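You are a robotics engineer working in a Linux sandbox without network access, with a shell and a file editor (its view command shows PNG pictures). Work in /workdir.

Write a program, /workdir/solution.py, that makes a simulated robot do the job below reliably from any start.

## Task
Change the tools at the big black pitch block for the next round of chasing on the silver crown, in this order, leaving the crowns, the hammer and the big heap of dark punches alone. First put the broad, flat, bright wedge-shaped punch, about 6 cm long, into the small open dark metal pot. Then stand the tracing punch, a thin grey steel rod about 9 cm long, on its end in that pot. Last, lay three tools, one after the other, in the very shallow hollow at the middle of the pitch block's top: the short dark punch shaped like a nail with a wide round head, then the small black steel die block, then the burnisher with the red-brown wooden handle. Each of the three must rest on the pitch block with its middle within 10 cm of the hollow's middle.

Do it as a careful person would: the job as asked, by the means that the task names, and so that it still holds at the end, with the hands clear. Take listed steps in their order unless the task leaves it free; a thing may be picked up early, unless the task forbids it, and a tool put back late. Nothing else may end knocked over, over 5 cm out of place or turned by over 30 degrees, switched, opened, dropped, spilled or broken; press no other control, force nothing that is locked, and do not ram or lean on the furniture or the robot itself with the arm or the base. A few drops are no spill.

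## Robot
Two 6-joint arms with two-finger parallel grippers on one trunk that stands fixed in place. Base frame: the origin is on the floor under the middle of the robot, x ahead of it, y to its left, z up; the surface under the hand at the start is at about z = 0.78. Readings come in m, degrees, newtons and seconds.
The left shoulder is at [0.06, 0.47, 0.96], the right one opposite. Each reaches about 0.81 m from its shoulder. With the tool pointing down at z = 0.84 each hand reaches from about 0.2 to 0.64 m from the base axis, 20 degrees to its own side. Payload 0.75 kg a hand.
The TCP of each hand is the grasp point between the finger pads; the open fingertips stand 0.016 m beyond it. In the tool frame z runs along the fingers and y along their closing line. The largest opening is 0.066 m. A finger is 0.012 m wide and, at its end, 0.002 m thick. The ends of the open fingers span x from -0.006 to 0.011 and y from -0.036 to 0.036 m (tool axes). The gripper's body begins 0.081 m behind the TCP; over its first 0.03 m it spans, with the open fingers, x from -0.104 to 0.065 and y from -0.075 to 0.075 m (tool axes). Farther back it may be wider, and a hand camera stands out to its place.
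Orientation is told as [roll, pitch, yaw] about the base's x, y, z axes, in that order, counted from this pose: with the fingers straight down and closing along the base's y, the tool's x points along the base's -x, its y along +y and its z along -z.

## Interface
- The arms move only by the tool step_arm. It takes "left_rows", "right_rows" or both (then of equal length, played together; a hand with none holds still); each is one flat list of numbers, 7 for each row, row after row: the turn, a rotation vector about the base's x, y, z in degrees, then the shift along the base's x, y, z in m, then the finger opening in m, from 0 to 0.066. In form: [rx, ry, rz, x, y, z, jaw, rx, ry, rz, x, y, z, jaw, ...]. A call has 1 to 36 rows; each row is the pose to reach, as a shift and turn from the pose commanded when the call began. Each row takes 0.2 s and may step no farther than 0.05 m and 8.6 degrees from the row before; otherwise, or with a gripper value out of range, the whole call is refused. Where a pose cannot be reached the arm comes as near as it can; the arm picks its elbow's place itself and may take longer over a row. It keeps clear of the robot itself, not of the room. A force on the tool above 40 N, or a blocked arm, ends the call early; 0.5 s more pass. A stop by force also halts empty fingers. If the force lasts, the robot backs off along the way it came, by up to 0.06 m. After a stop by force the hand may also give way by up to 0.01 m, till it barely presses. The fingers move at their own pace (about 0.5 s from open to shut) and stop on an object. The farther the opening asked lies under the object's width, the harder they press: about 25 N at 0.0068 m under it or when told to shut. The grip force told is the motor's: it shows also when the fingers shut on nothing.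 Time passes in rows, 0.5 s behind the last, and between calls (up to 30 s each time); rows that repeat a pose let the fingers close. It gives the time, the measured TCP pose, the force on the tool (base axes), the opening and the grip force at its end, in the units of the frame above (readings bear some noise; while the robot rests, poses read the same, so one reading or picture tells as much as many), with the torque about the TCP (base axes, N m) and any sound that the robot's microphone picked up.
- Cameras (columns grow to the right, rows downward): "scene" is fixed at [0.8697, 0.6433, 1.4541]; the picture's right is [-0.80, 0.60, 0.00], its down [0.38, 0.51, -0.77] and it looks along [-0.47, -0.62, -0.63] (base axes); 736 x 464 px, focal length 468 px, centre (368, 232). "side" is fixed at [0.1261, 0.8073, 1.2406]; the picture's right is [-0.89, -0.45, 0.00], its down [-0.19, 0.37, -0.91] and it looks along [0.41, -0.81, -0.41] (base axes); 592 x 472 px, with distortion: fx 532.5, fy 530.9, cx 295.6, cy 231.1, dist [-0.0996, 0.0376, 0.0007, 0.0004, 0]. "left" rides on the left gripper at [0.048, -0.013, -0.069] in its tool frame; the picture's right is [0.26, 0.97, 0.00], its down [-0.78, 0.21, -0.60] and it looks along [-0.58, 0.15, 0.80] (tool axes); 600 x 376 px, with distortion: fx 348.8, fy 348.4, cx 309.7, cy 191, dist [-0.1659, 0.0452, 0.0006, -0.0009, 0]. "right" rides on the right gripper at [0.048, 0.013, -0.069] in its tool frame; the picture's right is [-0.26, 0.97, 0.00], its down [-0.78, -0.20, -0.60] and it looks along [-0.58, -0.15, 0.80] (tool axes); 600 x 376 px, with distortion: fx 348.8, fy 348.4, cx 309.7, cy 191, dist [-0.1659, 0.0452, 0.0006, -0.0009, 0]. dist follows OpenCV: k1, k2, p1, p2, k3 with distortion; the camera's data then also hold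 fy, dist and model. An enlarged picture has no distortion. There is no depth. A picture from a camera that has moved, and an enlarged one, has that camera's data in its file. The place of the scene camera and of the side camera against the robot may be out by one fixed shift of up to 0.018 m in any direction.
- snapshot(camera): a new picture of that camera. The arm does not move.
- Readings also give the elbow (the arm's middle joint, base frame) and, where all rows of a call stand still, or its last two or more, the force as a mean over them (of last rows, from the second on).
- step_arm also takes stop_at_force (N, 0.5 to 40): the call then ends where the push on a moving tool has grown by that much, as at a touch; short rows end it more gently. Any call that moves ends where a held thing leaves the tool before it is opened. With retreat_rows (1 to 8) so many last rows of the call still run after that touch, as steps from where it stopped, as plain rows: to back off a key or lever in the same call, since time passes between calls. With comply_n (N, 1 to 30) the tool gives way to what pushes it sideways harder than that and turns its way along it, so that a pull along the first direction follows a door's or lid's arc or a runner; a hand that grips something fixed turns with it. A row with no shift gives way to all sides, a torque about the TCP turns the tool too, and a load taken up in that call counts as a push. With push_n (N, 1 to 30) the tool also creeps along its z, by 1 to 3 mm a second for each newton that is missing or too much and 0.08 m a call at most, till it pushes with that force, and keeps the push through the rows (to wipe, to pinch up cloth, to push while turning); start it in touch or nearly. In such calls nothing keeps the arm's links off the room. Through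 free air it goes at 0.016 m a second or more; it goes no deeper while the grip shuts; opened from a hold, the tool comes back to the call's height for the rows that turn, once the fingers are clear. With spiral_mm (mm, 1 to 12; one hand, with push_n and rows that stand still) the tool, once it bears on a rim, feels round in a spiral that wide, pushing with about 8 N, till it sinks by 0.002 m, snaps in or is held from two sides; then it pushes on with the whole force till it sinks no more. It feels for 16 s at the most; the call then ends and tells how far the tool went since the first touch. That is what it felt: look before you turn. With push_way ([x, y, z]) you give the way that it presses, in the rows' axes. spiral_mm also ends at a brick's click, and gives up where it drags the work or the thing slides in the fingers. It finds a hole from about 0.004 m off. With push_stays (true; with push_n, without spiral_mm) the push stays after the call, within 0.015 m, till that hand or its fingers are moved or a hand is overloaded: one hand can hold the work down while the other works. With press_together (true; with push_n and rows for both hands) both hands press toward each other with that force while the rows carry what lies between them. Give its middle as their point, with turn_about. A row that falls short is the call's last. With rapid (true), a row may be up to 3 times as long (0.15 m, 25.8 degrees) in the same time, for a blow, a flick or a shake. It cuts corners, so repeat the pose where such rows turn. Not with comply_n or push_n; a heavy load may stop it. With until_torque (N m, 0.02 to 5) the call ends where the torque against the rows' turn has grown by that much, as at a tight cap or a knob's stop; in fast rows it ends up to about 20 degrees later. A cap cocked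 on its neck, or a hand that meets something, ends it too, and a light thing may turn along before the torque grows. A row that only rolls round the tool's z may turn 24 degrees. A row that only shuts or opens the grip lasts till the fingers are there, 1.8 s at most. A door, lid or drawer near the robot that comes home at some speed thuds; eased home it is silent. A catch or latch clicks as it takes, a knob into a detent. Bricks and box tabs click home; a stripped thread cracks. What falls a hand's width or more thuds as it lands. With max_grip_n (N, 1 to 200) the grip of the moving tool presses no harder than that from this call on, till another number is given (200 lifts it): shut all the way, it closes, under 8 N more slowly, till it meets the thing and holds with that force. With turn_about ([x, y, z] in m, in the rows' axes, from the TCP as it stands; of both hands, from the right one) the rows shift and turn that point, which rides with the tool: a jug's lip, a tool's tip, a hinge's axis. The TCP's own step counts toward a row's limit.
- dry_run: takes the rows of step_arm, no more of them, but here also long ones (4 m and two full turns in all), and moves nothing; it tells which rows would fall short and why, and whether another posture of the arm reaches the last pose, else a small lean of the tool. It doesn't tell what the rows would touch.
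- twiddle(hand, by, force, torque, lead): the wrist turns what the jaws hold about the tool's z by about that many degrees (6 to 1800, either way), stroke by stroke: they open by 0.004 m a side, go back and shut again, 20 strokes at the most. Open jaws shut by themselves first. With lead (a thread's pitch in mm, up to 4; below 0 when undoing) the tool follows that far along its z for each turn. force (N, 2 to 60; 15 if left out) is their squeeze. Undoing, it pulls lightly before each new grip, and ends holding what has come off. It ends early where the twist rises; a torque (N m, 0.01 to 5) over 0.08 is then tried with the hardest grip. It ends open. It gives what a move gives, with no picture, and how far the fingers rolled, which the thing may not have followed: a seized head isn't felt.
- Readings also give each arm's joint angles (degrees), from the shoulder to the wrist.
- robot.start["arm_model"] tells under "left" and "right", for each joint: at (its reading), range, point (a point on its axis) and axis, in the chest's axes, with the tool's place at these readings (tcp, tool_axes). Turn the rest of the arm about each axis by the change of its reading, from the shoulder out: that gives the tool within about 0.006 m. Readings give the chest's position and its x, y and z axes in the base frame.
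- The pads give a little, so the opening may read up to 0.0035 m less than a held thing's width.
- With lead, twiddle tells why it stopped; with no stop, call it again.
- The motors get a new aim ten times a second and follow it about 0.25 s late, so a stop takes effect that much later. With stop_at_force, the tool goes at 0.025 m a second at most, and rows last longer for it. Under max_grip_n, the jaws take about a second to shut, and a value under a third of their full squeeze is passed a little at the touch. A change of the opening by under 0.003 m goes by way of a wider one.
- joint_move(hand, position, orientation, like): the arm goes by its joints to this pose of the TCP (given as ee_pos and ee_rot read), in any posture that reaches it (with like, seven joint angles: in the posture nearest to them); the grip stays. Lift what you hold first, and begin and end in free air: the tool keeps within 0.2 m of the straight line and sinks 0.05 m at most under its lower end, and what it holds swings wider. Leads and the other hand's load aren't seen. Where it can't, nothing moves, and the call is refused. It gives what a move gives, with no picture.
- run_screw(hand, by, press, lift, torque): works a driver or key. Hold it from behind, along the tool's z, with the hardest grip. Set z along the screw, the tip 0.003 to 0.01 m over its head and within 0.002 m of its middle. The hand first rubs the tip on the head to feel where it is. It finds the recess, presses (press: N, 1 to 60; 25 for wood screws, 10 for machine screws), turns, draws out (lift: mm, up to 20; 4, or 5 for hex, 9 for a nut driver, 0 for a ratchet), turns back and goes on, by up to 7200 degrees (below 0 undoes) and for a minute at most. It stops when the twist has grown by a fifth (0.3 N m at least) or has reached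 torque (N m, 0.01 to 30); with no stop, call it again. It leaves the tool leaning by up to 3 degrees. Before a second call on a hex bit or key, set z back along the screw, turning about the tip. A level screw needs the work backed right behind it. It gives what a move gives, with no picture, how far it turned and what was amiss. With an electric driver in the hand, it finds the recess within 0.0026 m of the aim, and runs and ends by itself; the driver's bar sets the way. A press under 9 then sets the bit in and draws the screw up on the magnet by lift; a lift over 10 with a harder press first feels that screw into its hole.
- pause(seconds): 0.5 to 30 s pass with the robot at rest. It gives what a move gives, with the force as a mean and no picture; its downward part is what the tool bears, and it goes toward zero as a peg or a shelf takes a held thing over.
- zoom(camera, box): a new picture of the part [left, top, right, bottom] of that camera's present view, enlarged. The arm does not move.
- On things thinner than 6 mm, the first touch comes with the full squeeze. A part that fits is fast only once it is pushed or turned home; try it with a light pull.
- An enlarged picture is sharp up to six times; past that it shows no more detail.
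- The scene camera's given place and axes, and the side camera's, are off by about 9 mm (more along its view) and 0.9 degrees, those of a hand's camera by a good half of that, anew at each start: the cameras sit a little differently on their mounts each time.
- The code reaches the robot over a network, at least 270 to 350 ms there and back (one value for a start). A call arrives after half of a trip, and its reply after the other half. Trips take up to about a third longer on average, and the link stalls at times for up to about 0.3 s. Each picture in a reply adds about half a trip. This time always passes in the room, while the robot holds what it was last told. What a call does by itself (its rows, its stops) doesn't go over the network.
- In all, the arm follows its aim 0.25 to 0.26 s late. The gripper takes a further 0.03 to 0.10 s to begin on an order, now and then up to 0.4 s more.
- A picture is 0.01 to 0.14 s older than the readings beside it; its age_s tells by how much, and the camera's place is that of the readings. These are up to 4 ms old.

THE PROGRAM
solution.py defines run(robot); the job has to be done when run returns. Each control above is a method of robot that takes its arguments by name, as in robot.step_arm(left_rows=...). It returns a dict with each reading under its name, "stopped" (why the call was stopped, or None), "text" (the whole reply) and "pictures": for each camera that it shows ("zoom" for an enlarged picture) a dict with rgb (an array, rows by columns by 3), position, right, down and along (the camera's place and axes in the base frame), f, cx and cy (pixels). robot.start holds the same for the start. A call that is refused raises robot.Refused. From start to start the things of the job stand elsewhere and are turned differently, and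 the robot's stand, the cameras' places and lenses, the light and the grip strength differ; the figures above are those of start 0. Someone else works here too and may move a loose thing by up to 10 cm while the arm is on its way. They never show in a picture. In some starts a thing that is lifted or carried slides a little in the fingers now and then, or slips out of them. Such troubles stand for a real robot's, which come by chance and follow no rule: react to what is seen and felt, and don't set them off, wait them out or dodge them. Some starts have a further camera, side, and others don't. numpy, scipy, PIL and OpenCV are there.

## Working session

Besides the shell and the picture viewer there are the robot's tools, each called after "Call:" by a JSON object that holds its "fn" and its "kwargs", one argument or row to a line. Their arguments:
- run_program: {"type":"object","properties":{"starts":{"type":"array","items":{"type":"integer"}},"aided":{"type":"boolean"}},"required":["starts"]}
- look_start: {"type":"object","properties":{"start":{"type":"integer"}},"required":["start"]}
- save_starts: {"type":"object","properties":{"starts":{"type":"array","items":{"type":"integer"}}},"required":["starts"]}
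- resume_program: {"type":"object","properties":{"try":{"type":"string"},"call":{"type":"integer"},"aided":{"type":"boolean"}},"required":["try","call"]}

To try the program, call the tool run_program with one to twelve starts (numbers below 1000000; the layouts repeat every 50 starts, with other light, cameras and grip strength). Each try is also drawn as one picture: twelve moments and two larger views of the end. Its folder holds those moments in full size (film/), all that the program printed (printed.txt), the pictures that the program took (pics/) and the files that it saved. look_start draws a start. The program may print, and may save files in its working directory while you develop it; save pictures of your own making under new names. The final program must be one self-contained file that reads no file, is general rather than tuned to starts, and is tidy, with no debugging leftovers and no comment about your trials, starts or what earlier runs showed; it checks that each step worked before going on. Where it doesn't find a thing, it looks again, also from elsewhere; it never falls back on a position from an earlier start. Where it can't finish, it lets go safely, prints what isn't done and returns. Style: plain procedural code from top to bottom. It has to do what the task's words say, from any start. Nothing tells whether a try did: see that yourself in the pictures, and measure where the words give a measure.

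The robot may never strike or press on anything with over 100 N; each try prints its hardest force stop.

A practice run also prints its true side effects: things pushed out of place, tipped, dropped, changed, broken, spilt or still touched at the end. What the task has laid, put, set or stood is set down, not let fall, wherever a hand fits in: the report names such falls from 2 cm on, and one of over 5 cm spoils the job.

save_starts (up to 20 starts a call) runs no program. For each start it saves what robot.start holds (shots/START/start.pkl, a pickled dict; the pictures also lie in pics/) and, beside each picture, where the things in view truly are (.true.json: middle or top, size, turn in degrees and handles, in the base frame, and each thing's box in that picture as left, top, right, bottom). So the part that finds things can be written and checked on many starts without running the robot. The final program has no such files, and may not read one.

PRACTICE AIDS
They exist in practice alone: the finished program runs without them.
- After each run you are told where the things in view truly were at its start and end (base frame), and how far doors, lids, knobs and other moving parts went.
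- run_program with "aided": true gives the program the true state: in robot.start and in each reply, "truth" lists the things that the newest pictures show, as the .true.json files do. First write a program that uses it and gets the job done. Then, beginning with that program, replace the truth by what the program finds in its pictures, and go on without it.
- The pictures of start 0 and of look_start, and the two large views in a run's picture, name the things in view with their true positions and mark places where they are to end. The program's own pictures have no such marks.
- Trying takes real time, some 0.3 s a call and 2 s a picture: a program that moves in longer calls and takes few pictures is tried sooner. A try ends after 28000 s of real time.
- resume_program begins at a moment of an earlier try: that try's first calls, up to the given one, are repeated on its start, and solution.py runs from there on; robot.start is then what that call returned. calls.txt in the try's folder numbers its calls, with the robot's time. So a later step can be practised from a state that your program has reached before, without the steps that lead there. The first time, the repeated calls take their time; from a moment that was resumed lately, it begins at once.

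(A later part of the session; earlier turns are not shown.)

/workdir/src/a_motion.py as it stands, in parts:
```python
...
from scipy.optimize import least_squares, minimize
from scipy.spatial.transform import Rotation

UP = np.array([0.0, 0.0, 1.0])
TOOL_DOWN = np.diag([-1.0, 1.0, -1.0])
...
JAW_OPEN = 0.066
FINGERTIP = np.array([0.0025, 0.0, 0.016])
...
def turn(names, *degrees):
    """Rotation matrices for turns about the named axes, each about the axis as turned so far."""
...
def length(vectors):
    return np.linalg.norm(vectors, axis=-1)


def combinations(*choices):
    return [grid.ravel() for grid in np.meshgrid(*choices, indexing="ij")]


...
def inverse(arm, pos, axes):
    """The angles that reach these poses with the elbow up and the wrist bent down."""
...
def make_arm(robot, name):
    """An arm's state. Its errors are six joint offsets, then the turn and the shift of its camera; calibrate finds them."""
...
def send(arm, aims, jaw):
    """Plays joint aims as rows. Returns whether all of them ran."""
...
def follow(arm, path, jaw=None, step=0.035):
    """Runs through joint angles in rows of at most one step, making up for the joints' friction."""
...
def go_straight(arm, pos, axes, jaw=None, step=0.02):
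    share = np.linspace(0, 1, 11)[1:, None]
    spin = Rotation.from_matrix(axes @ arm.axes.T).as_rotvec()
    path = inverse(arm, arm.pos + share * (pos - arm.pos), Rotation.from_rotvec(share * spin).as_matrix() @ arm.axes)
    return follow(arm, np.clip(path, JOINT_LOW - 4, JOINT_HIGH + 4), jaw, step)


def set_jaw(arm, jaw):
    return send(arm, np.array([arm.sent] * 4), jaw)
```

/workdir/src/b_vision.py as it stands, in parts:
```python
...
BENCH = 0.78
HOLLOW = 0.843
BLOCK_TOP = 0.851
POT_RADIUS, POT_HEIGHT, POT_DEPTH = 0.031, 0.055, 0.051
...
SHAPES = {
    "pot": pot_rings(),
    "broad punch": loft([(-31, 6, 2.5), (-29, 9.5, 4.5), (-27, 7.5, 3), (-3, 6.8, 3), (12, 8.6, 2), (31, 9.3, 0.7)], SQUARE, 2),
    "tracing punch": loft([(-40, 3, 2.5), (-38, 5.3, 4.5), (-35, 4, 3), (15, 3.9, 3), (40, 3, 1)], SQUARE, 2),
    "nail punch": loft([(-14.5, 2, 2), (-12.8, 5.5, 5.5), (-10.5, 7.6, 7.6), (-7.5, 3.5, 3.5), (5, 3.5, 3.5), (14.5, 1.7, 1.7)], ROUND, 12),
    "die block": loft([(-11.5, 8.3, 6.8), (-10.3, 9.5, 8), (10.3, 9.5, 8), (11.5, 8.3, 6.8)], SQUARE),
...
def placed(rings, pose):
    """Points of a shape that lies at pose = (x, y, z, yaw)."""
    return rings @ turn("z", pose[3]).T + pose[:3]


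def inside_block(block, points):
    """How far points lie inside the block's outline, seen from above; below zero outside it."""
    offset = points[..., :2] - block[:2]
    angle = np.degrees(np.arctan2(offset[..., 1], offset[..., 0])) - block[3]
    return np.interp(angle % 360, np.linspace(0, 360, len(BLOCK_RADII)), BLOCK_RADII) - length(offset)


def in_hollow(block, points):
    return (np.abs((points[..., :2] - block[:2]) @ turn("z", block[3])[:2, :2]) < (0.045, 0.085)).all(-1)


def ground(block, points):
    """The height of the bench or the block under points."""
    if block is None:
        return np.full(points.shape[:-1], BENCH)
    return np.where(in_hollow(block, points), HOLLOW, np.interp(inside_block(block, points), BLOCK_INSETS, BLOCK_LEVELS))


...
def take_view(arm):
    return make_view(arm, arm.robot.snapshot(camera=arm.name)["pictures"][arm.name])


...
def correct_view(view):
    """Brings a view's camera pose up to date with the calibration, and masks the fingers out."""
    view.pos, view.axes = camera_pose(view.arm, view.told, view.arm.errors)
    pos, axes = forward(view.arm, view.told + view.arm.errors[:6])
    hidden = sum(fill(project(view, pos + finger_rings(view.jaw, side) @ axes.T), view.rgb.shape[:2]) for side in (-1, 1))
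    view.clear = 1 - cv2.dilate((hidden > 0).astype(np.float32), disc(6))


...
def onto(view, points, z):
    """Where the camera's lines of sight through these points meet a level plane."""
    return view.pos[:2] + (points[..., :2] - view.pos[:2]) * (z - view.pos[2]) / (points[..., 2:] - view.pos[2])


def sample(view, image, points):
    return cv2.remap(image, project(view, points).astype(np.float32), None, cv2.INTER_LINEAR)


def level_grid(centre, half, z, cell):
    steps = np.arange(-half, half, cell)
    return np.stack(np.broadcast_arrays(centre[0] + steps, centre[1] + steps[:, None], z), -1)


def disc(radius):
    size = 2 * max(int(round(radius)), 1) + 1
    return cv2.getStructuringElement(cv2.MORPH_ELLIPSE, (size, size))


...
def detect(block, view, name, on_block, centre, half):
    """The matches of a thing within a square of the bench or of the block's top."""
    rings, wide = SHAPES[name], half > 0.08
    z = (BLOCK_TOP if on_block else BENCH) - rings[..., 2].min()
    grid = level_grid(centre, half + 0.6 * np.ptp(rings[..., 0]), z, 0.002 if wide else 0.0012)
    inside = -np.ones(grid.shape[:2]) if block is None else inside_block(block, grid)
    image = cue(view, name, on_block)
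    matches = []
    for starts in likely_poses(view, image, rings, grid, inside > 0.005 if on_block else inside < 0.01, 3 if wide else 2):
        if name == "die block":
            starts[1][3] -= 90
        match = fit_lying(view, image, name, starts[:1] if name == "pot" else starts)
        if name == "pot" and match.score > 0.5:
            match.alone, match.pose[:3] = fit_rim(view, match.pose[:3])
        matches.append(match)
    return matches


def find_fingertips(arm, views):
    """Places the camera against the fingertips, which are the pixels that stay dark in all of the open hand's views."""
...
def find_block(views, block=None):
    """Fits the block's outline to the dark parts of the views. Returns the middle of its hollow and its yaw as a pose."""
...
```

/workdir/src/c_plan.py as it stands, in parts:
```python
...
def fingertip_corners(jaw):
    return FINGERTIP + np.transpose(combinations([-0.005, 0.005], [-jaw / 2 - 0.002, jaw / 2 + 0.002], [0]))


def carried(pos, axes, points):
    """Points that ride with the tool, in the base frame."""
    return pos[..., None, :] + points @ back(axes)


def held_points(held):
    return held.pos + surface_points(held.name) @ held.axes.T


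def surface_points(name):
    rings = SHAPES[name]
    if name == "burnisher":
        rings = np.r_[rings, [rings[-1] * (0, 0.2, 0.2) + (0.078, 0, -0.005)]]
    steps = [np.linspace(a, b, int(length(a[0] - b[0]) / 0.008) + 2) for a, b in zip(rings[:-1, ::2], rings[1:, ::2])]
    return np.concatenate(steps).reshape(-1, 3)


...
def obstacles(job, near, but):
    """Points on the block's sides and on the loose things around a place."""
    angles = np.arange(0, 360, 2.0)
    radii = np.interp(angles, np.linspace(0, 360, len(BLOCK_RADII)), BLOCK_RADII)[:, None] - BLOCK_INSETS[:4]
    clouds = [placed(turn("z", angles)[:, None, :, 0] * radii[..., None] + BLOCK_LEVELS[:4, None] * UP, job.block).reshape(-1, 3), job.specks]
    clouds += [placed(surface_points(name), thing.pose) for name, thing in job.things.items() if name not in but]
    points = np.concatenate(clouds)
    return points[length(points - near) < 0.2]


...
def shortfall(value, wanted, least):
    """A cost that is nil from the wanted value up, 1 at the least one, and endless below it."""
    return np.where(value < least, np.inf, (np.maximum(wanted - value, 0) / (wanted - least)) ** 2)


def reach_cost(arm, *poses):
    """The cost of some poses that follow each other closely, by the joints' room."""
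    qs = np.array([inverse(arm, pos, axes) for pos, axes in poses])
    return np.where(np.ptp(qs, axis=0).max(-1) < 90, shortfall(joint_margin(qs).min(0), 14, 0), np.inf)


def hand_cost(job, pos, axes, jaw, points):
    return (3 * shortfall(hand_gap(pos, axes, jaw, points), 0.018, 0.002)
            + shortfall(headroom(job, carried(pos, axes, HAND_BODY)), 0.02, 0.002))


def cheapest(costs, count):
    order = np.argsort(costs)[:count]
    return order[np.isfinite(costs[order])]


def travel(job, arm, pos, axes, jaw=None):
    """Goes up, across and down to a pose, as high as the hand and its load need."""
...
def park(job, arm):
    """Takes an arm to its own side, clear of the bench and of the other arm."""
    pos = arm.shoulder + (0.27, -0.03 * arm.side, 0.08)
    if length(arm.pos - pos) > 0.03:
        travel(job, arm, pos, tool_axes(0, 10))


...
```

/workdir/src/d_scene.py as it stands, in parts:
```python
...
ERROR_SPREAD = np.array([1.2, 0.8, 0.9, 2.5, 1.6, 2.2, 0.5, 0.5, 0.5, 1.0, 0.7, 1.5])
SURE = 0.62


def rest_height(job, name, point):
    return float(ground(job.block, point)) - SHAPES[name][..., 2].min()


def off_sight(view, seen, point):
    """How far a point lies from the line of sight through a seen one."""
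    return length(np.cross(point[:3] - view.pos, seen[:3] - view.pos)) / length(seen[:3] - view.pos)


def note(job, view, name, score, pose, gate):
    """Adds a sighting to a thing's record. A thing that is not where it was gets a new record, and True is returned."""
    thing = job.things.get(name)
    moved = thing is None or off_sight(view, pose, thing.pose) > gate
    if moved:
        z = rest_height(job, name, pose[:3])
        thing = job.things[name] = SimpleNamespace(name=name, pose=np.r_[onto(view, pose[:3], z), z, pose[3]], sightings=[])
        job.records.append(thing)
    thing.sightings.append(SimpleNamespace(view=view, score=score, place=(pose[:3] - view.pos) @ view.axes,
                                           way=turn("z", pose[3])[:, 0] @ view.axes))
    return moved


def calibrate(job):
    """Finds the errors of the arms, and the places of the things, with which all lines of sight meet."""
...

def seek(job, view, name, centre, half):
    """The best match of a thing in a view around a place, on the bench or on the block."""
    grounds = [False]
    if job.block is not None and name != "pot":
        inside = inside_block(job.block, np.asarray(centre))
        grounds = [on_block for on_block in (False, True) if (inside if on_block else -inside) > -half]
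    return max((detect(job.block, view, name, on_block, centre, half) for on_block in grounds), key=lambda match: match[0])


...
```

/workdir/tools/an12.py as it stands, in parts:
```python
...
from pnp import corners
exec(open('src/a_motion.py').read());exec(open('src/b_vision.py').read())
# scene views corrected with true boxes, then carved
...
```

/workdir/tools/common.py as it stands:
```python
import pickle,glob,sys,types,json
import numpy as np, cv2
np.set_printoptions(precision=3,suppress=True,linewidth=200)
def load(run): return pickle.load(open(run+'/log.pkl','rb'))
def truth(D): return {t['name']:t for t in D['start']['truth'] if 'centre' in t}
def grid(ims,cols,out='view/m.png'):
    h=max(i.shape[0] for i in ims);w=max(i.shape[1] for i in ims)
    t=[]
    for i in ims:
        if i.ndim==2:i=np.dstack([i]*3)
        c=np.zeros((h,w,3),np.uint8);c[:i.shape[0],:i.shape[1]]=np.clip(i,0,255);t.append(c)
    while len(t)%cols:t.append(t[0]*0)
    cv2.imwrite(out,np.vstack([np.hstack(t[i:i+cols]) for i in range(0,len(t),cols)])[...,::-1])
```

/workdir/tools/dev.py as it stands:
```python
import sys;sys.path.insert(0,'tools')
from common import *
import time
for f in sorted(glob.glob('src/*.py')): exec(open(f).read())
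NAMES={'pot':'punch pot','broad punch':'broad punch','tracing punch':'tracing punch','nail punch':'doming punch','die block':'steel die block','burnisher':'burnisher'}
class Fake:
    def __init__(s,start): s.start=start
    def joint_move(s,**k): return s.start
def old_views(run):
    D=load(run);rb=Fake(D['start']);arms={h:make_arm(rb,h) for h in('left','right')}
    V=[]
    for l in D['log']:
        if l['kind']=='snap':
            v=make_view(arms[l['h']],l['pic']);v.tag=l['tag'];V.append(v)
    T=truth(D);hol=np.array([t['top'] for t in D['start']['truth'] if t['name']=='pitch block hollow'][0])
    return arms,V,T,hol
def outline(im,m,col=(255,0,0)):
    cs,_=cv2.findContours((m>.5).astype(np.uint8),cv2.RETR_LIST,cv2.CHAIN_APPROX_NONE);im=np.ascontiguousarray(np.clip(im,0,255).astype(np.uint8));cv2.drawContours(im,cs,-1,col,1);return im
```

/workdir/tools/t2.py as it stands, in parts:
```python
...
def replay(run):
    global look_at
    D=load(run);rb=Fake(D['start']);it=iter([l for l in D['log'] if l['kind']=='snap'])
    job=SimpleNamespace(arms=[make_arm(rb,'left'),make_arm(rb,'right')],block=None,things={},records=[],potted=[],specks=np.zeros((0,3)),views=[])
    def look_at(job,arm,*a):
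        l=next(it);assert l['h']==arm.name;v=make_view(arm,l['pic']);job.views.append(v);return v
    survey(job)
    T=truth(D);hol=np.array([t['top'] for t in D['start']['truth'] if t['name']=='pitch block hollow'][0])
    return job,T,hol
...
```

```bash
cd /workdir; cat > tools/t5.py <<'E'
exec(open('tools/dev.py').read())
ims=[]
for run in sorted(glob.glob('runs/009_*')+glob.glob('runs/010_*'))[:6]:
    job,T,hol=pickle.load(open(run+'/job.pkl','rb'))
    V=job.views[6:9]+job.views[15:];g=level_grid(job.block,.1,HOLLOW,.001);S=[]
    for v in V:
        correct_view(v);c=sample(v,v.clear,g)>.99
        ims.append(sample(v,v.rgb,g)*c[...,None])
        a=cv2.morphologyEx(sample(v,np.log(v.rgb[...,:2].mean(-1)+20),g),cv2.MORPH_TOPHAT,disc(5))
        S.append(np.where(c,cv2.dilate(a,disc(3)),np.nan))
    m=np.nan_to_num(np.nanmedian(S,0));ims.append(m*255);print(m[125:141,81:97].max(),np.percentile(m[30:170,60:140],[50,90]))
grid(ims,7)
E
python tools/t5.py 2>&1 | grep -v -i warn
```

```text
0.9731226 [0.166 0.253]
0.9049411 [0.185 0.285]
0.9280007 [0.208 0.312]
0.76472473 [0.139 0.207]
0.9371946 [0.218 0.325]
0.88272715 [0.195 0.291]
```

View /workdir/view/m.png

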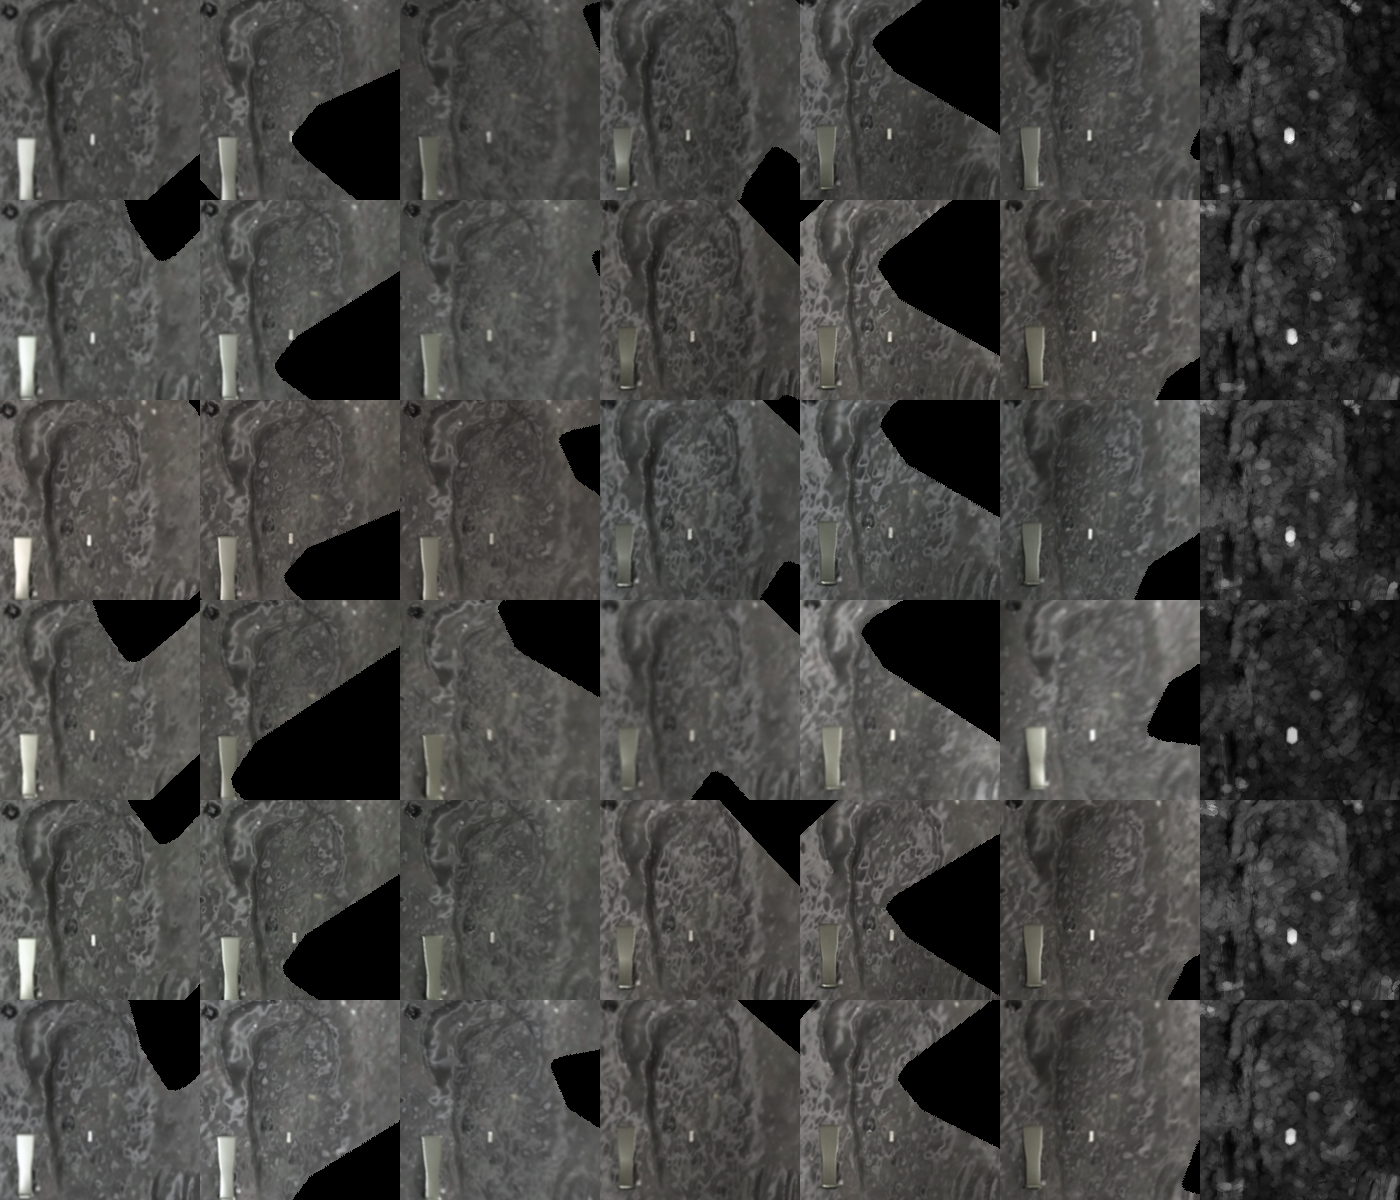

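```bash
cd /workdir; python - <<'E'
s=open('src/d_scene.py').read()
s=s.replace('''def note(job, view, name, score, pose, gate):
    """Adds a sighting to a thing's record. A thing that is not where it was gets a new record, and True is returned."""
    thing = job.things.get(name)
    moved = thing is None or off_sight(view, pose, thing.pose) > gate
    if moved:
''','''def note(job, name, match, gate):
    """Adds a sighting to a thing's record; a thing that is not where it was gets a new record."""
    thing, view, pose = job.things.get(name), match.view, match.pose
    if thing is None or off_sight(view, pose, thing.pose) > gate:
''')
s=s.replace('''score=score, place=(pose[:3] - view.pos) @ view.axes,
                                           way=turn("z", pose[3])[:, 0] @ view.axes))
    return moved
''','''score=match.score, place=(pose[:3] - view.pos) @ view.axes,
                                           way=turn("z", pose[3])[:, 0] @ view.axes))
''')
s=s.replace('SURE = 0.62\n','')
i=s.index('def seek')
s=s[:i]+'''def spot_of(job, name, match):
    return onto(match.view, match.pose[:3], rest_height(job, name, match.pose[:3]))


def seek(job, view, name, centre, half):
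    """The fair matches of a thing in a view around a place, on the bench or on the block, the best first."""
    grounds = [False]
    if job.block is not None and name != "pot":
        inside = inside_block(job.block, np.asarray(centre))
        grounds = [on_block for on_block in (False, True) if (inside if on_block else -inside) > -half]
    matches = [match for on_block in grounds for match in detect(job.block, view, name, on_block, centre, half)]
    return sorted((match for match in matches if is_fair(name, match, half > 0.08)), key=lambda match: -match.score)


def is_fair(name, match, wide):
    if name == "pot":
        return match.score > 0.5 and match.alone > (0.5 if wide else 0.35)
    return match.score > 0.62 and match.seen > (0.85 if wide else 0.7) and (match.alone > 0.6 or not wide)


def is_another(job, name, match):
    """Whether a match lies on another thing, or another of the steel tools fits it better."""
    if name in ("pot", "burnisher"):
        return False
    middle = match.pose[:3]
    for other, thing in job.things.items():
        if other in ("pot", "burnisher") and min(off_sight(match.view, middle, p) for p in placed(surface_points(other), thing.pose)) < 0.008:
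            return True
    rivals = [rival for other in SHAPES if other not in (name, "pot", "burnisher", *job.potted)
              for rival in seek(job, match.view, other, spot_of(job, name, match), 0.015)]
    return any(rival.score > match.score and off_sight(match.view, middle, rival.pose) < 0.025 for rival in rivals)


def survey(job):
    """Looks over the bench with both hands, calibrates them on what they see, and finds the block and the tools."""
    over_bench, over_block = [], []
    for arm in job.arms[::-1]:
        spots = [(0.44, 0.1, 0), (0.64, 0.1, 0), (0.55, 0.08, 80), (0.48, 0.1, 150), (0.64, 0.1, -80), (0.5, 0.08, -150)]
        views = [look_at(job, arm, (x, arm.shoulder[1] - y * arm.side, BENCH), 0.34, roll * arm.side) for x, y, roll in spots]
        views = [view for view in views if view]
        find_fingertips(arm, views)
        over_bench += views
        spots = [(0.5, 0.04, 0.42, -150), (0.48, 0.05, 0.3, -60), (0.5, 0.0, 0.36, 20)]
        over_block += filter(None, [look_at(job, arm, (x, y * arm.side, BLOCK_TOP), far, roll * arm.side) for x, y, far, roll in spots])
    for names, on_block, views in ((("burnisher", "pot", "nail punch", "die block"), False, over_bench),
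                                   (("broad punch", "tracing punch"), True, over_block)):
        for name in names:
            first_sightings(job, name, on_block, views)
        if job.records:
            calibrate(job)
        for view in over_bench + over_block:
            correct_view(view)
        job.block = find_block(over_bench + over_block, job.block)
    job.specks = find_specks(job.block, over_block)


def first_sightings(job, name, on_block, views):
    """Takes the place at which the most views agree on a thing."""
    matches = [match for view in views for match in
               detect(job.block, view, name, on_block, (0.55, 0 if on_block else view.arm.shoulder[1] * 0.85), 0.27) if is_fair(name, match, True)]
    matches.sort(key=lambda match: -match.score)
    spots = [spot_of(job, name, match) for match in matches]
    groups = [{id(match.view): match for match, at in zip(matches[::-1], spots[::-1]) if length(at - spot) < 0.045} for spot in spots]
    groups = [sorted(group.values(), key=lambda match: -match.score) for group in groups]
    for group in sorted(groups, key=lambda group: -sum(match.score - 0.55 for match in group)):
        if not is_another(job, name, group[0]):
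            for match in group:
                note(job, name, match, np.inf)
            return


def see(job, view, name):
    """Finds a thing in a view at or near its last place and brings its pose up to date. Returns whether it was there."""
    place = job.things[name].pose
    for half in (0.02, 0.13) if view else ():
        for match in seek(job, view, name, place, half):
            if off_sight(view, match.pose, place) < 0.008 or not is_another(job, name, match):
                note(job, name, match, 0.01)
                calibrate(job)
                return True
    return False


def arm_for(job, place):
    return min(job.arms, key=lambda arm: length(arm.shoulder[:2] - place[:2]))


def search(job, name, last_place):
    """Looks for a thing, first around its last place and then all over. Returns whether a close look confirmed it."""
    spots = np.transpose(combinations([0.4, 0.62], [-0.55, -0.35, -0.12, 0.12, 0.35, 0.52]))
    spots = spots[np.argsort(length(spots - last_place[:2]))]
    dismissed = np.zeros((0, 2))
    for count, spot in enumerate([last_place[:2], last_place[:2], *spots]):
        arm = arm_for(job, spot)
        view = look_at(job, arm, np.r_[spot, ground(job.block, spot)], 0.3, (-120, 0)[count % 2] * arm.side)
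        for match in seek(job, view, name, spot, 0.2)[:3] if view else ():
            place = spot_of(job, name, match)
            if length(dismissed - place).min(initial=1) < 0.015 or is_another(job, name, match):
                continue
            close = look_at(job, arm_for(job, place), np.r_[place, match.pose[2]], 0.19)
            for second in seek(job, close, name, place, 0.02)[:1] if close else ():
                if second.score > 0.7 and not is_another(job, name, second):
                    note(job, name, second, 0)
                    calibrate(job)
                    return True
            dismissed = np.r_[dismissed, [place]]
    return False
'''
open('src/d_scene.py','w').write(s)
s=open('src/b_vision.py').read()
s=s.replace('inside > 0.005 if on_block else inside < 0.01','inside > (0.025 if wide else 0.005) if on_block else inside < 0.01')
s+='''

def find_specks(block, views):
    """Points of the small bright things that lie in and around the hollow."""
    grid = level_grid(block, 0.1, HOLLOW, 0.001)
    shine = [cv2.dilate(cv2.morphologyEx(sample(view, np.log(view.rgb[..., :2].mean(-1) + 20), grid), cv2.MORPH_TOPHAT, disc(5)), disc(3))
             for view in views]
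    shine = np.ma.masked_array(shine, [sample(view, view.clear, grid) < 0.99 for view in views])
    return grid[(np.ma.median(shine, 0).filled(0) > 0.58) & in_hollow(block, grid)][::8]
'''
open('src/b_vision.py','w').write(s)
s=open('src/c_plan.py').read()
s=s.replace('''    clouds += [placed(surface_points(name), thing.pose) for name, thing in job.things.items() if name not in but]
''','''    clouds += [placed(surface_points(name), thing.pose) for name, thing in job.things.items() if name != but]
    clouds += [job.things["pot"].pose[:3] + stance.points for stance in job.potted.values()]
''')
open('src/c_plan.py','w').write(s)
E
cat > src/e_job.py <<'E'


# ---------------------------------------------------------------- choosing grips and places

# Where along a tool it is gripped, how wide the jaws come for it, and how wide they part to let it go.
GRIPS = {"broad punch": (-0.020, 0.034, 0.026), "tracing punch": (-0.028, 0.026, 0.028), "nail punch": (0.001, 0.028, 0.023),
         "die block": (0.0, 0.04, 0.032), "burnisher": (-0.02, 0.036, 0.027)}
# How far from the pot's middle a punch's foot is set, and by how many degrees it then leans toward the wall.
STANCES = {"broad punch": (0.008, 10), "tracing punch": (0.013, 11)}


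def grip_pose(thing, axes, jaw):
    """The TCP that has the fingertips on the ground on both sides of a lying thing's grip."""
    grip = placed(np.array([GRIPS[thing.name][0], 0, 0]), thing.pose)
    tip_z = thing.pose[2] + SHAPES[thing.name][..., 2].min() - carried(np.zeros(3), axes, fingertip_corners(jaw) - FINGERTIP)[..., 2].min(-1)
    along = axes[..., 2]
    return grip + along * ((tip_z - grip[2]) / along[..., 2])[..., None] - axes @ FINGERTIP


def hover_pose(pos, axes):
    return pos + 0.016 * UP - 0.05 * axes[..., 2], axes


def hold_of(thing, pos, axes):
    """A thing's pose in the tool frame, once the closing fingers have centred and squared it."""
    lying = axes.T @ turn("z", thing.pose[3])
    side = np.abs(lying[1, :2]).argmax()
    squared = Rotation.align_vectors([[0, np.sign(lying[1, side]), 0]], [lying[:, side]])[0].as_matrix() @ lying
    grip = np.array([GRIPS[thing.name][0], 0, 0])
    return SimpleNamespace(name=thing.name, axes=squared, pos=(placed(grip, thing.pose) - pos) @ axes * (1, 0, 1) - squared @ grip)


def plan_pick(job, name, plan_put, arms):
    """The arm and the tool axes for picking a thing up so that it can be put down well, or None."""
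    thing, jaw = job.things[name], GRIPS[name][1]
    quarter, skew, side, tilt, roll = combinations(range(0, 360, 90 if name == "die block" else 180), [-20, 0, 20] if name == "nail punch" else [0],
                                                   [-20, -10, 0, 10, 20], range(0, 52, 6), [0, 180])
    axes = turn("zxyz", thing.pose[3] + quarter + skew, side, -tilt, roll) @ TOOL_DOWN
    pos = grip_pose(thing, axes, jaw)
    points = obstacles(job, thing.pose[:3], name)
    plans = []
    for arm in arms:
        costs = (skew / 15) ** 2 + (side / 8) ** 2 + (tilt / 60) ** 2 + 0.2 * (quarter % 180 > 0) + reach_cost(arm, (pos, axes), hover_pose(pos, axes))
        some = cheapest(costs, 250)
        costs = costs[some] + hand_cost(job, pos[some], axes[some], jaw, points)
        for i in cheapest(costs, 60):
            if plans and costs[i] > min(plan.cost for plan in plans):
                break
            put = plan_put(job, arm, hold_of(thing, pos[some[i]], axes[some[i]]))
            if put:
                plans.append(SimpleNamespace(cost=costs[i] + put.cost, arm=arm, axes=axes[some[i]]))
    return min(plans, key=lambda plan: plan.cost, default=None)


def pot_view_pose(pos, axes):
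    return pos + 0.035 * UP - 0.1 * axes[..., 2], axes


def plan_standing(job, arm, held):
    """The pose that stands a held punch on its tip in the pot, leaning toward a free part of the wall, or None."""
    pot, (foot, lean) = job.things["pot"].pose[:3], STANCES[held.name]
    way, spin = combinations(range(0, 360, 10), [-20, 0, 20, 160, 180, 200] if held.name == "broad punch" else range(0, 360, 20))
    standing = turn("zyx", way, 90 + lean, spin)
    axes = standing @ held.axes.T
    feet = pot - POT_DEPTH * UP + foot * turn("z", way)[:, :, 0]
    pos = feet - axes @ (held.pos + held.axes[:, 0] * SHAPES[held.name][..., 0].max())
    costs = (reach_cost(arm, (pos, axes), (pos + 0.065 * UP, axes), pot_view_pose(pos, axes))
             + 0.5 * np.sin(np.radians(spin)) ** 2 + np.where((axes[:, 2, 0] > 0) & (axes[:, 2, 2] < -0.4), 0, 3))
    for other in job.potted.values():
        costs += 2 * shortfall(np.abs((way - other.way + 180) % 360 - 180), 160, 80)
    some = cheapest(costs, 60)
    costs = costs[some] + hand_cost(job, pos[some], axes[some], GRIPS[held.name][2], obstacles(job, pot, held.name))
    return next((SimpleNamespace(cost=costs[i], pos=pos[some[i]], axes=axes[some[i]], way=way[some[i]]) for i in cheapest(costs, 1)), None)


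def plan_laying(job, arm, held):
    """The pose that lays a held tool on a free spot of the hollow, or None."""
    across, along, yaw, pitch = combinations(np.arange(-0.03, 0.031, 0.01), np.arange(-0.06, 0.071, 0.01), range(0, 360, 15),
                                             [0] if held.name == "burnisher" else [-14, 0, 14])
    axes = turn("z", yaw) @ held.axes.T @ turn("y", pitch)
    spots = placed(np.c_[across, along, np.full(len(yaw), HOLLOW)], job.block)
    own, jaw = held_points(held), GRIPS[held.name][2]
    pos = spots - axes @ held.pos
    pos[:, 2] = HOLLOW - (axes[:, 2] @ np.r_[own, fingertip_corners(0.015)].T).min(1)
    wanted = job.block[:2] + (0, arm.side * (0.04 if held.name == "burnisher" else 0.03))
    costs = (length(spots[:, :2] - wanted) / 0.05) ** 2 + (across / 0.05) ** 2 + (pitch / 16) ** 2 + reach_cost(arm, (pos, axes), (pos + 0.04 * UP, axes))
    points = obstacles(job, spots[0], held.name)
    points = points[inside_block(job.block, points) > 0.03]
    some = cheapest(costs, 500)
    gaps = cKDTree(np.r_[points[:, :2], [[9, 9]]]).query(carried(pos[some], axes[some], own[::3])[..., :2])[0].min(1)
    costs = costs[some] + 4 * shortfall(gaps, 0.028, 0.005)
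    some, costs = some[cheapest(costs, 60)], costs[cheapest(costs, 60)]
    costs = costs + hand_cost(job, pos[some], axes[some], jaw, points)
    return next((SimpleNamespace(cost=costs[i], pos=pos[some[i]], axes=axes[some[i]]) for i in cheapest(costs, 1)), None)


# ---------------------------------------------------------------- picking up and putting down

def feel_down(arm, pos, axes, above, beyond):
    """Lowers the tool past a pose in small steps till it bears on something, and eases off. Returns whether it does."""
    shift, lags, pushes = np.zeros(3), [], []
    for height in np.arange(above, -beyond, -0.003):
        aim, before = pos + height * UP, arm.sent
        if not follow(arm, [inverse(arm, aim + shift, axes)], step=0.01):
            return False
        miss = arm.pos - aim + (arm.axes - axes) @ FINGERTIP
        lags.append(miss[2])
        pushes.append(arm.push)
        if len(lags) > 2 and (lags[-1] - np.median(lags[:-2]) > 0.005 or pushes[-1] - np.median(pushes[:-2]) > 6):
            return send(arm, np.array([before]), arm.jaw)
        shift[:2] = np.clip(shift[:2] - 0.5 * miss[:2], -0.006, 0.006)
    return False


def still_holds(arm):
    """Whether the load is still between the fingers; forgets it if not."""
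    if arm.held and arm.width < 0.0015:
        print("The %s slipped out of the fingers." % arm.held.name)
        arm.held = None
    return arm.held is not None


def pick_up(job, name, plan_put):
    """Finds a tool and lifts it. Returns the arm that holds it, or None."""
    last_place = job.block
    for _ in range(8):
        if name not in job.things and not search(job, name, job.lost_at.get(name, last_place)):
            return None
        plan = plan_pick(job, name, plan_put, job.arms)
        last_place = job.things[name].pose
        arm = plan.arm if plan else arm_for(job, last_place)
        if not see(job, look_at(job, arm, last_place[:3], 0.2), name):
            forget(job, name, last_place)
            continue
        plan = plan_pick(job, name, plan_put, job.arms)
        if plan is None:
            return None
        if plan.arm is arm and grasp(job, arm, name, plan.axes):
            return arm
    return None


def forget(job, name, place):
    job.things.pop(name, None)
    job.lost_at[name] = np.array(place)


def grasp(job, arm, name, axes):
    """Hovers, makes sure that the thing still lies there, and grips it with the fingertips on the ground."""
    jaw, planned = GRIPS[name][1], job.things[name].pose
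    travel(job, arm, *hover_pose(grip_pose(job.things[name], axes, jaw), axes), JAW_OPEN)
    if not see(job, take_view(arm), name) or length(job.things[name].pose[:3] - planned[:3]) > 0.01:
        return False
    thing = job.things[name]
    pos = grip_pose(thing, axes, jaw)
    if go_straight(arm, pos + 0.016 * UP, axes, jaw) and feel_down(arm, pos, axes, 0.012, 0.016):
        held = hold_of(thing, arm.pos, arm.axes)
        set_jaw(arm, 0.0)
        if arm.width > 0.0025:
            arm.held = held
            forget(job, name, thing.pose)
            go_straight(arm, arm.pos + 0.04 * UP, axes, step=0.012)
            if still_holds(arm):
                return True
    set_jaw(arm, jaw)
    go_straight(arm, *hover_pose(pos, axes))
    return False


def carry(job, arm, pos, axes, straight=False):
    """Moves a held thing to a pose. Returns whether it got there; notes where the thing was lost if it did not."""
    name = arm.held.name
    for _ in range(3):
        arrived = go_straight(arm, pos, axes, step=0.015) if straight else travel(job, arm, pos, axes)
        if not arrived:
            set_jaw(arm, 0.0)
        if not still_holds(arm):
            forget(job, name, arm.pos)
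            return False
        if arrived:
            return True
    return False


def let_go(arm):
    set_jaw(arm, max(GRIPS[arm.held.name][2], arm.width + 0.008))
    arm.held = None
    go_straight(arm, arm.pos + 0.012 * UP - 0.05 * arm.axes[:, 2], arm.axes, step=0.012)


def put_in_pot(job, arm):
    """Stands the held punch in the pot. Returns whether it was set down there."""
    held = arm.held
    for _ in range(5):
        planned, plan = job.things["pot"].pose, plan_standing(job, arm, held)
        if plan is None or not carry(job, arm, *pot_view_pose(plan.pos, plan.axes)):
            return False
        if not see(job, take_view(arm), "pot") and not see(job, look_at(job, arm, planned[:3], 0.36), "pot"):
            return False
        shift = job.things["pot"].pose[:3] - planned[:3]
        if length(shift) < 0.012:
            break
    else:
        return False
    pos = plan.pos + shift
    if not (carry(job, arm, pos + 0.065 * UP, plan.axes, True) and carry(job, arm, pos + 0.018 * UP, plan.axes, True)):
        return False
    if not feel_down(arm, pos, plan.axes, 0.015, 0.018):
        return False
    job.potted[held.name] = SimpleNamespace(way=plan.way, points=carried(arm.pos, arm.axes, held_points(held)) - job.things["pot"].pose[:3])
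    let_go(arm)
    look_at(job, arm, job.things["pot"].pose[:3], 0.18)
    return True


def lay_in_hollow(job, arm):
    """Lays the held tool in the hollow. Returns whether it is seen resting there afterwards."""
    held, plan = arm.held, plan_laying(job, arm, arm.held)
    if plan is None or not carry(job, arm, plan.pos + 0.025 * UP, plan.axes) or not feel_down(arm, plan.pos, plan.axes, 0.021, 0.018):
        return False
    middle, way = arm.pos + arm.axes @ held.pos, arm.axes @ held.axes[:, 0]
    job.things[held.name] = SimpleNamespace(name=held.name, pose=np.r_[middle, np.degrees(np.arctan2(way[1], way[0]))], sightings=[])
    job.records.append(job.things[held.name])
    let_go(arm)
    see(job, look_at(job, arm, middle, 0.2), held.name)
    return True


STEPS = [("broad punch", plan_standing, put_in_pot), ("tracing punch", plan_standing, put_in_pot),
         ("nail punch", plan_laying, lay_in_hollow), ("die block", plan_laying, lay_in_hollow), ("burnisher", plan_laying, lay_in_hollow)]


def run(robot):
    job = SimpleNamespace(arms=[make_arm(robot, "left"), make_arm(robot, "right")], block=None, things={}, records=[], potted={},
                          lost_at={}, specks=np.zeros((0, 3)))
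    survey(job)
    for name, plan_put, put in STEPS:
        for _ in range(4):
            arm = pick_up(job, name, plan_put)
            if arm is None or put(job, arm) or arm.held:
                break
        if arm is None or arm.held:
            print("Not done:", name)
            return
    for arm in job.arms:
        park(job, arm)
E
sed -i 's/^from scipy.spatial.transform import Rotation/from scipy.spatial import cKDTree\nfrom scipy.spatial.transform import Rotation/' src/a_motion.py
sed -i "s/potted=\[\],/potted={},lost_at={},/" tools/t2.py
cat > tools/t6.py <<'E'
exec(open('tools/dev.py').read())
np.set_printoptions(precision=0)
def truejob(s):
    d=pickle.load(open(f'shots/{s}/start.pkl','rb'));rb=Fake(d)
    T={t['name']:t for f in glob.glob(f'shots/{s}/pics/*.true.json') for t in json.load(open(f))['things'] if 'centre' in t}
    hol=[t for t in json.load(open(f'shots/{s}/pics/000_scene.true.json'))['things'] if t['name']=='pitch block hollow'][0]['top']
    job=SimpleNamespace(arms=[make_arm(rb,'left'),make_arm(rb,'right')],block=np.r_[hol[:2],0,0],things={},records=[],potted={},lost_at={})
    job.specks=np.array(hol)+[[-.011,.033+d,0] for d in(-.006,0,.006)]
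    for n in SHAPES:
        t=T[NAMES[n]];job.things[n]=SimpleNamespace(name=n,pose=np.r_[t['centre'],t['yaw']])
    job.things['pot'].pose[2]=.835
    return job
def desc(a): z=a[:,2];return '%4.0f/%2.0f/%s s%2.0f'%(np.degrees(np.arctan2(z[1],z[0])),np.degrees(np.arccos(-z[2])),'U' if a[2,0]>0 else 'D',np.degrees(np.arcsin(abs(a[2,1]))))
def dry(job,verbose=True):
    out=[]
    for name,pp,_ in STEPS:
        t=time.time();p=plan_pick(job,name,pp,job.arms);t=time.time()-t
        if not p: out.append('%s NONE'%name[:4]);job.things.pop(name);continue
        th=job.things.pop(name);pos=grip_pose(th,p.axes,GRIPS[name][1]);h=hold_of(th,pos,p.axes);put=pp(job,p.arm,h)
        s='%s %s %.1f+%.1f %s>%s'%(name[:4],p.arm.name[0],p.cost-put.cost,put.cost,desc(p.axes),desc(put.axes))
        if pp is plan_standing: job.potted[name]=SimpleNamespace(way=put.way,points=carried(put.pos,put.axes,held_points(h))-job.things['pot'].pose[:3]);s+=' w%d'%put.way
        else:
            m=put.pos+put.axes@h.pos;w=put.axes@h.axes[:,0];job.things[name]=SimpleNamespace(name=name,pose=np.r_[m,np.degrees(np.arctan2(w[1],w[0]))]);s+=str((m-job.block[:3])[:2]*1000)
        out.append(s+(' %.0fs'%t if t>3 else ''))
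    return out
if __name__=='__main__':
    for s in map(int,sys.argv[1:]): print(s,' | '.join(dry(truejob(s))))
E
python tools/t6.py 0 1 2 3 4 5 7 9 13 18
```

```text
0 broa l 0.4+0.7  -90/36/D s 0> -70/44/U s 0 w290 | trac l 0.2+0.2  -90/30/D s 0>  80/49/U s 0 w80 | nail l 0.1+0.6   22/18/U s 0> -60/18/U s 0[10. 60.] | die  l 0.2+0.7  -91/30/D s 0> -45/30/D s 0[10.  0.] | burn r 0.2+0.0 -105/24/U s 0>  15/24/U s 0[  0. -50.]
1 broa l 0.4+0.8  -90/36/D s 0> -40/44/U s 0 w320 | trac l 1.0+0.2  -90/48/D s 0> -60/53/U s 0 w120 | nail l 0.3+0.6  -28/18/D s 0> -45/18/D s 0[10. 60.] | die  l 0.4+0.5  -63/30/D s 0> -45/30/D s 0[10.  0.] | burn r 0.2+0.0  178/24/U s 0>  15/24/U s 0[  0. -50.]
2 broa l 0.4+1.0  -90/36/D s 0>   0/44/U s 0 w0 | trac l 1.0+0.4  -90/48/D s 0> -47/52/U s 4 w150 | nail l 0.2+0.5 -106/30/D s 0> -60/30/D s 0[10. 60.] | die  l 0.5+1.0   26/36/D s 0> -45/36/D s 0[-10. -10.] | burn r 0.0+0.2 -123/12/D s 0>  30/12/D s 0[  0. -60.]
3 broa l 0.4+0.8  -90/36/D s 0> -50/44/U s 0 w310 | trac l 0.4+0.8  -90/36/D s 0>  44/46/U s 7 w90 | nail l 0.4+1.3 -179/18/D s 0> -45/32/D s 0[20. 50.] | die  l 0.2+1.4  154/24/U s 0> -60/24/U s 0[-30.  70.] | burn r 0.1+0.0  -19/18/D s 0>  15/18/D s 0[  0. -40.]
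4 broa l 0.4+0.8  -90/36/D s 0> -40/44/U s 0 w320 | trac l 1.0+0.2  -90/48/D s 0> -60/53/U s 0 w120 | nail l 0.3+0.5 -100/30/D s 0> -60/30/D s 0[10. 60.] | die  l 0.5+1.0   19/36/D s 0> -45/36/D s 0[-10. -10.] | burn r 0.0+0.2 -143/12/D s 0>  30/12/D s 0[  0. -60.]
5 broa l 0.4+0.8  -90/36/D s 0> -70/44/U s 0 w290 | trac l 0.2+0.1  -90/30/D s 0>  90/49/U s 0 w90 | nail l 0.3+0.4  -47/18/U s 0> -75/18/U s 0[20. 30.] | die  l 0.1+0.8  167/18/U s 0> -15/18/U s 0[-10. -10.] | burn r 0.0+0.2 -149/12/D s 0>  30/12/D s 0[  0. -60.]
7 broa l 0.4+0.9  -90/36/D s 0> -20/44/U s 0 w340 | trac l 1.0+0.2  -90/48/D s 0> -40/53/U s 0 w140 | nail l 0.2+0.4  -86/24/U s 0> -75/24/U s 0[20. 30.] | die  l 0.3+0.8  -89/18/U s 0> -15/18/U s 0[-10. -10.] | burn r 0.2+0.2  -66/30/D s 0>  30/30/D s 0[  0. -60.]
9 broa l 0.4+0.8  -90/36/D s 0>  10/44/U s 0 w10 | trac l 1.0+0.3  -90/48/D s 0>  17/52/U s 4 w180 | nail l 0.5+0.7  -73/36/D s 0> -30/36/D s 0[ 0. 70.] | die  l 0.2+2.4  -99/30/D s 0> -30/44/D s 0[-30.   0.] | burn r 0.3+0.3 -171/18/U s 0>  15/18/U s 0[-10. -60.]
13 broa l 0.4+0.7  -90/36/D s 0> -60/44/U s 0 w300 | trac l 0.5+0.6  -90/42/D s 0>  52/40/U s 7 w100 | nail l 0.2+0.5 -125/30/D s 0> -45/30/D s 0[10. 60.] | die  l 0.5+1.0   42/36/D s 0> -45/36/D s 0[-10. -10.] | burn r 0.0+0.2 -160/12/U s 0>  15/12/U s 0[  0. -60.]
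18 broa l 0.2+1.5  -90/30/D s 0>  10/50/U s 0 w10 | trac l 1.0+0.4  -90/48/D s 0> -27/52/U s 4 w170 | nail l 0.2+0.5  -72/30/D s 0> -45/30/D s 0[10. 60.] | die  l 0.5+1.0 -121/36/D s 0> -30/36/D s 0[-20. -10.] | burn r 1.1+0.7  150/24/D s 0>  30/24/D s 0[-20. -60.]
```

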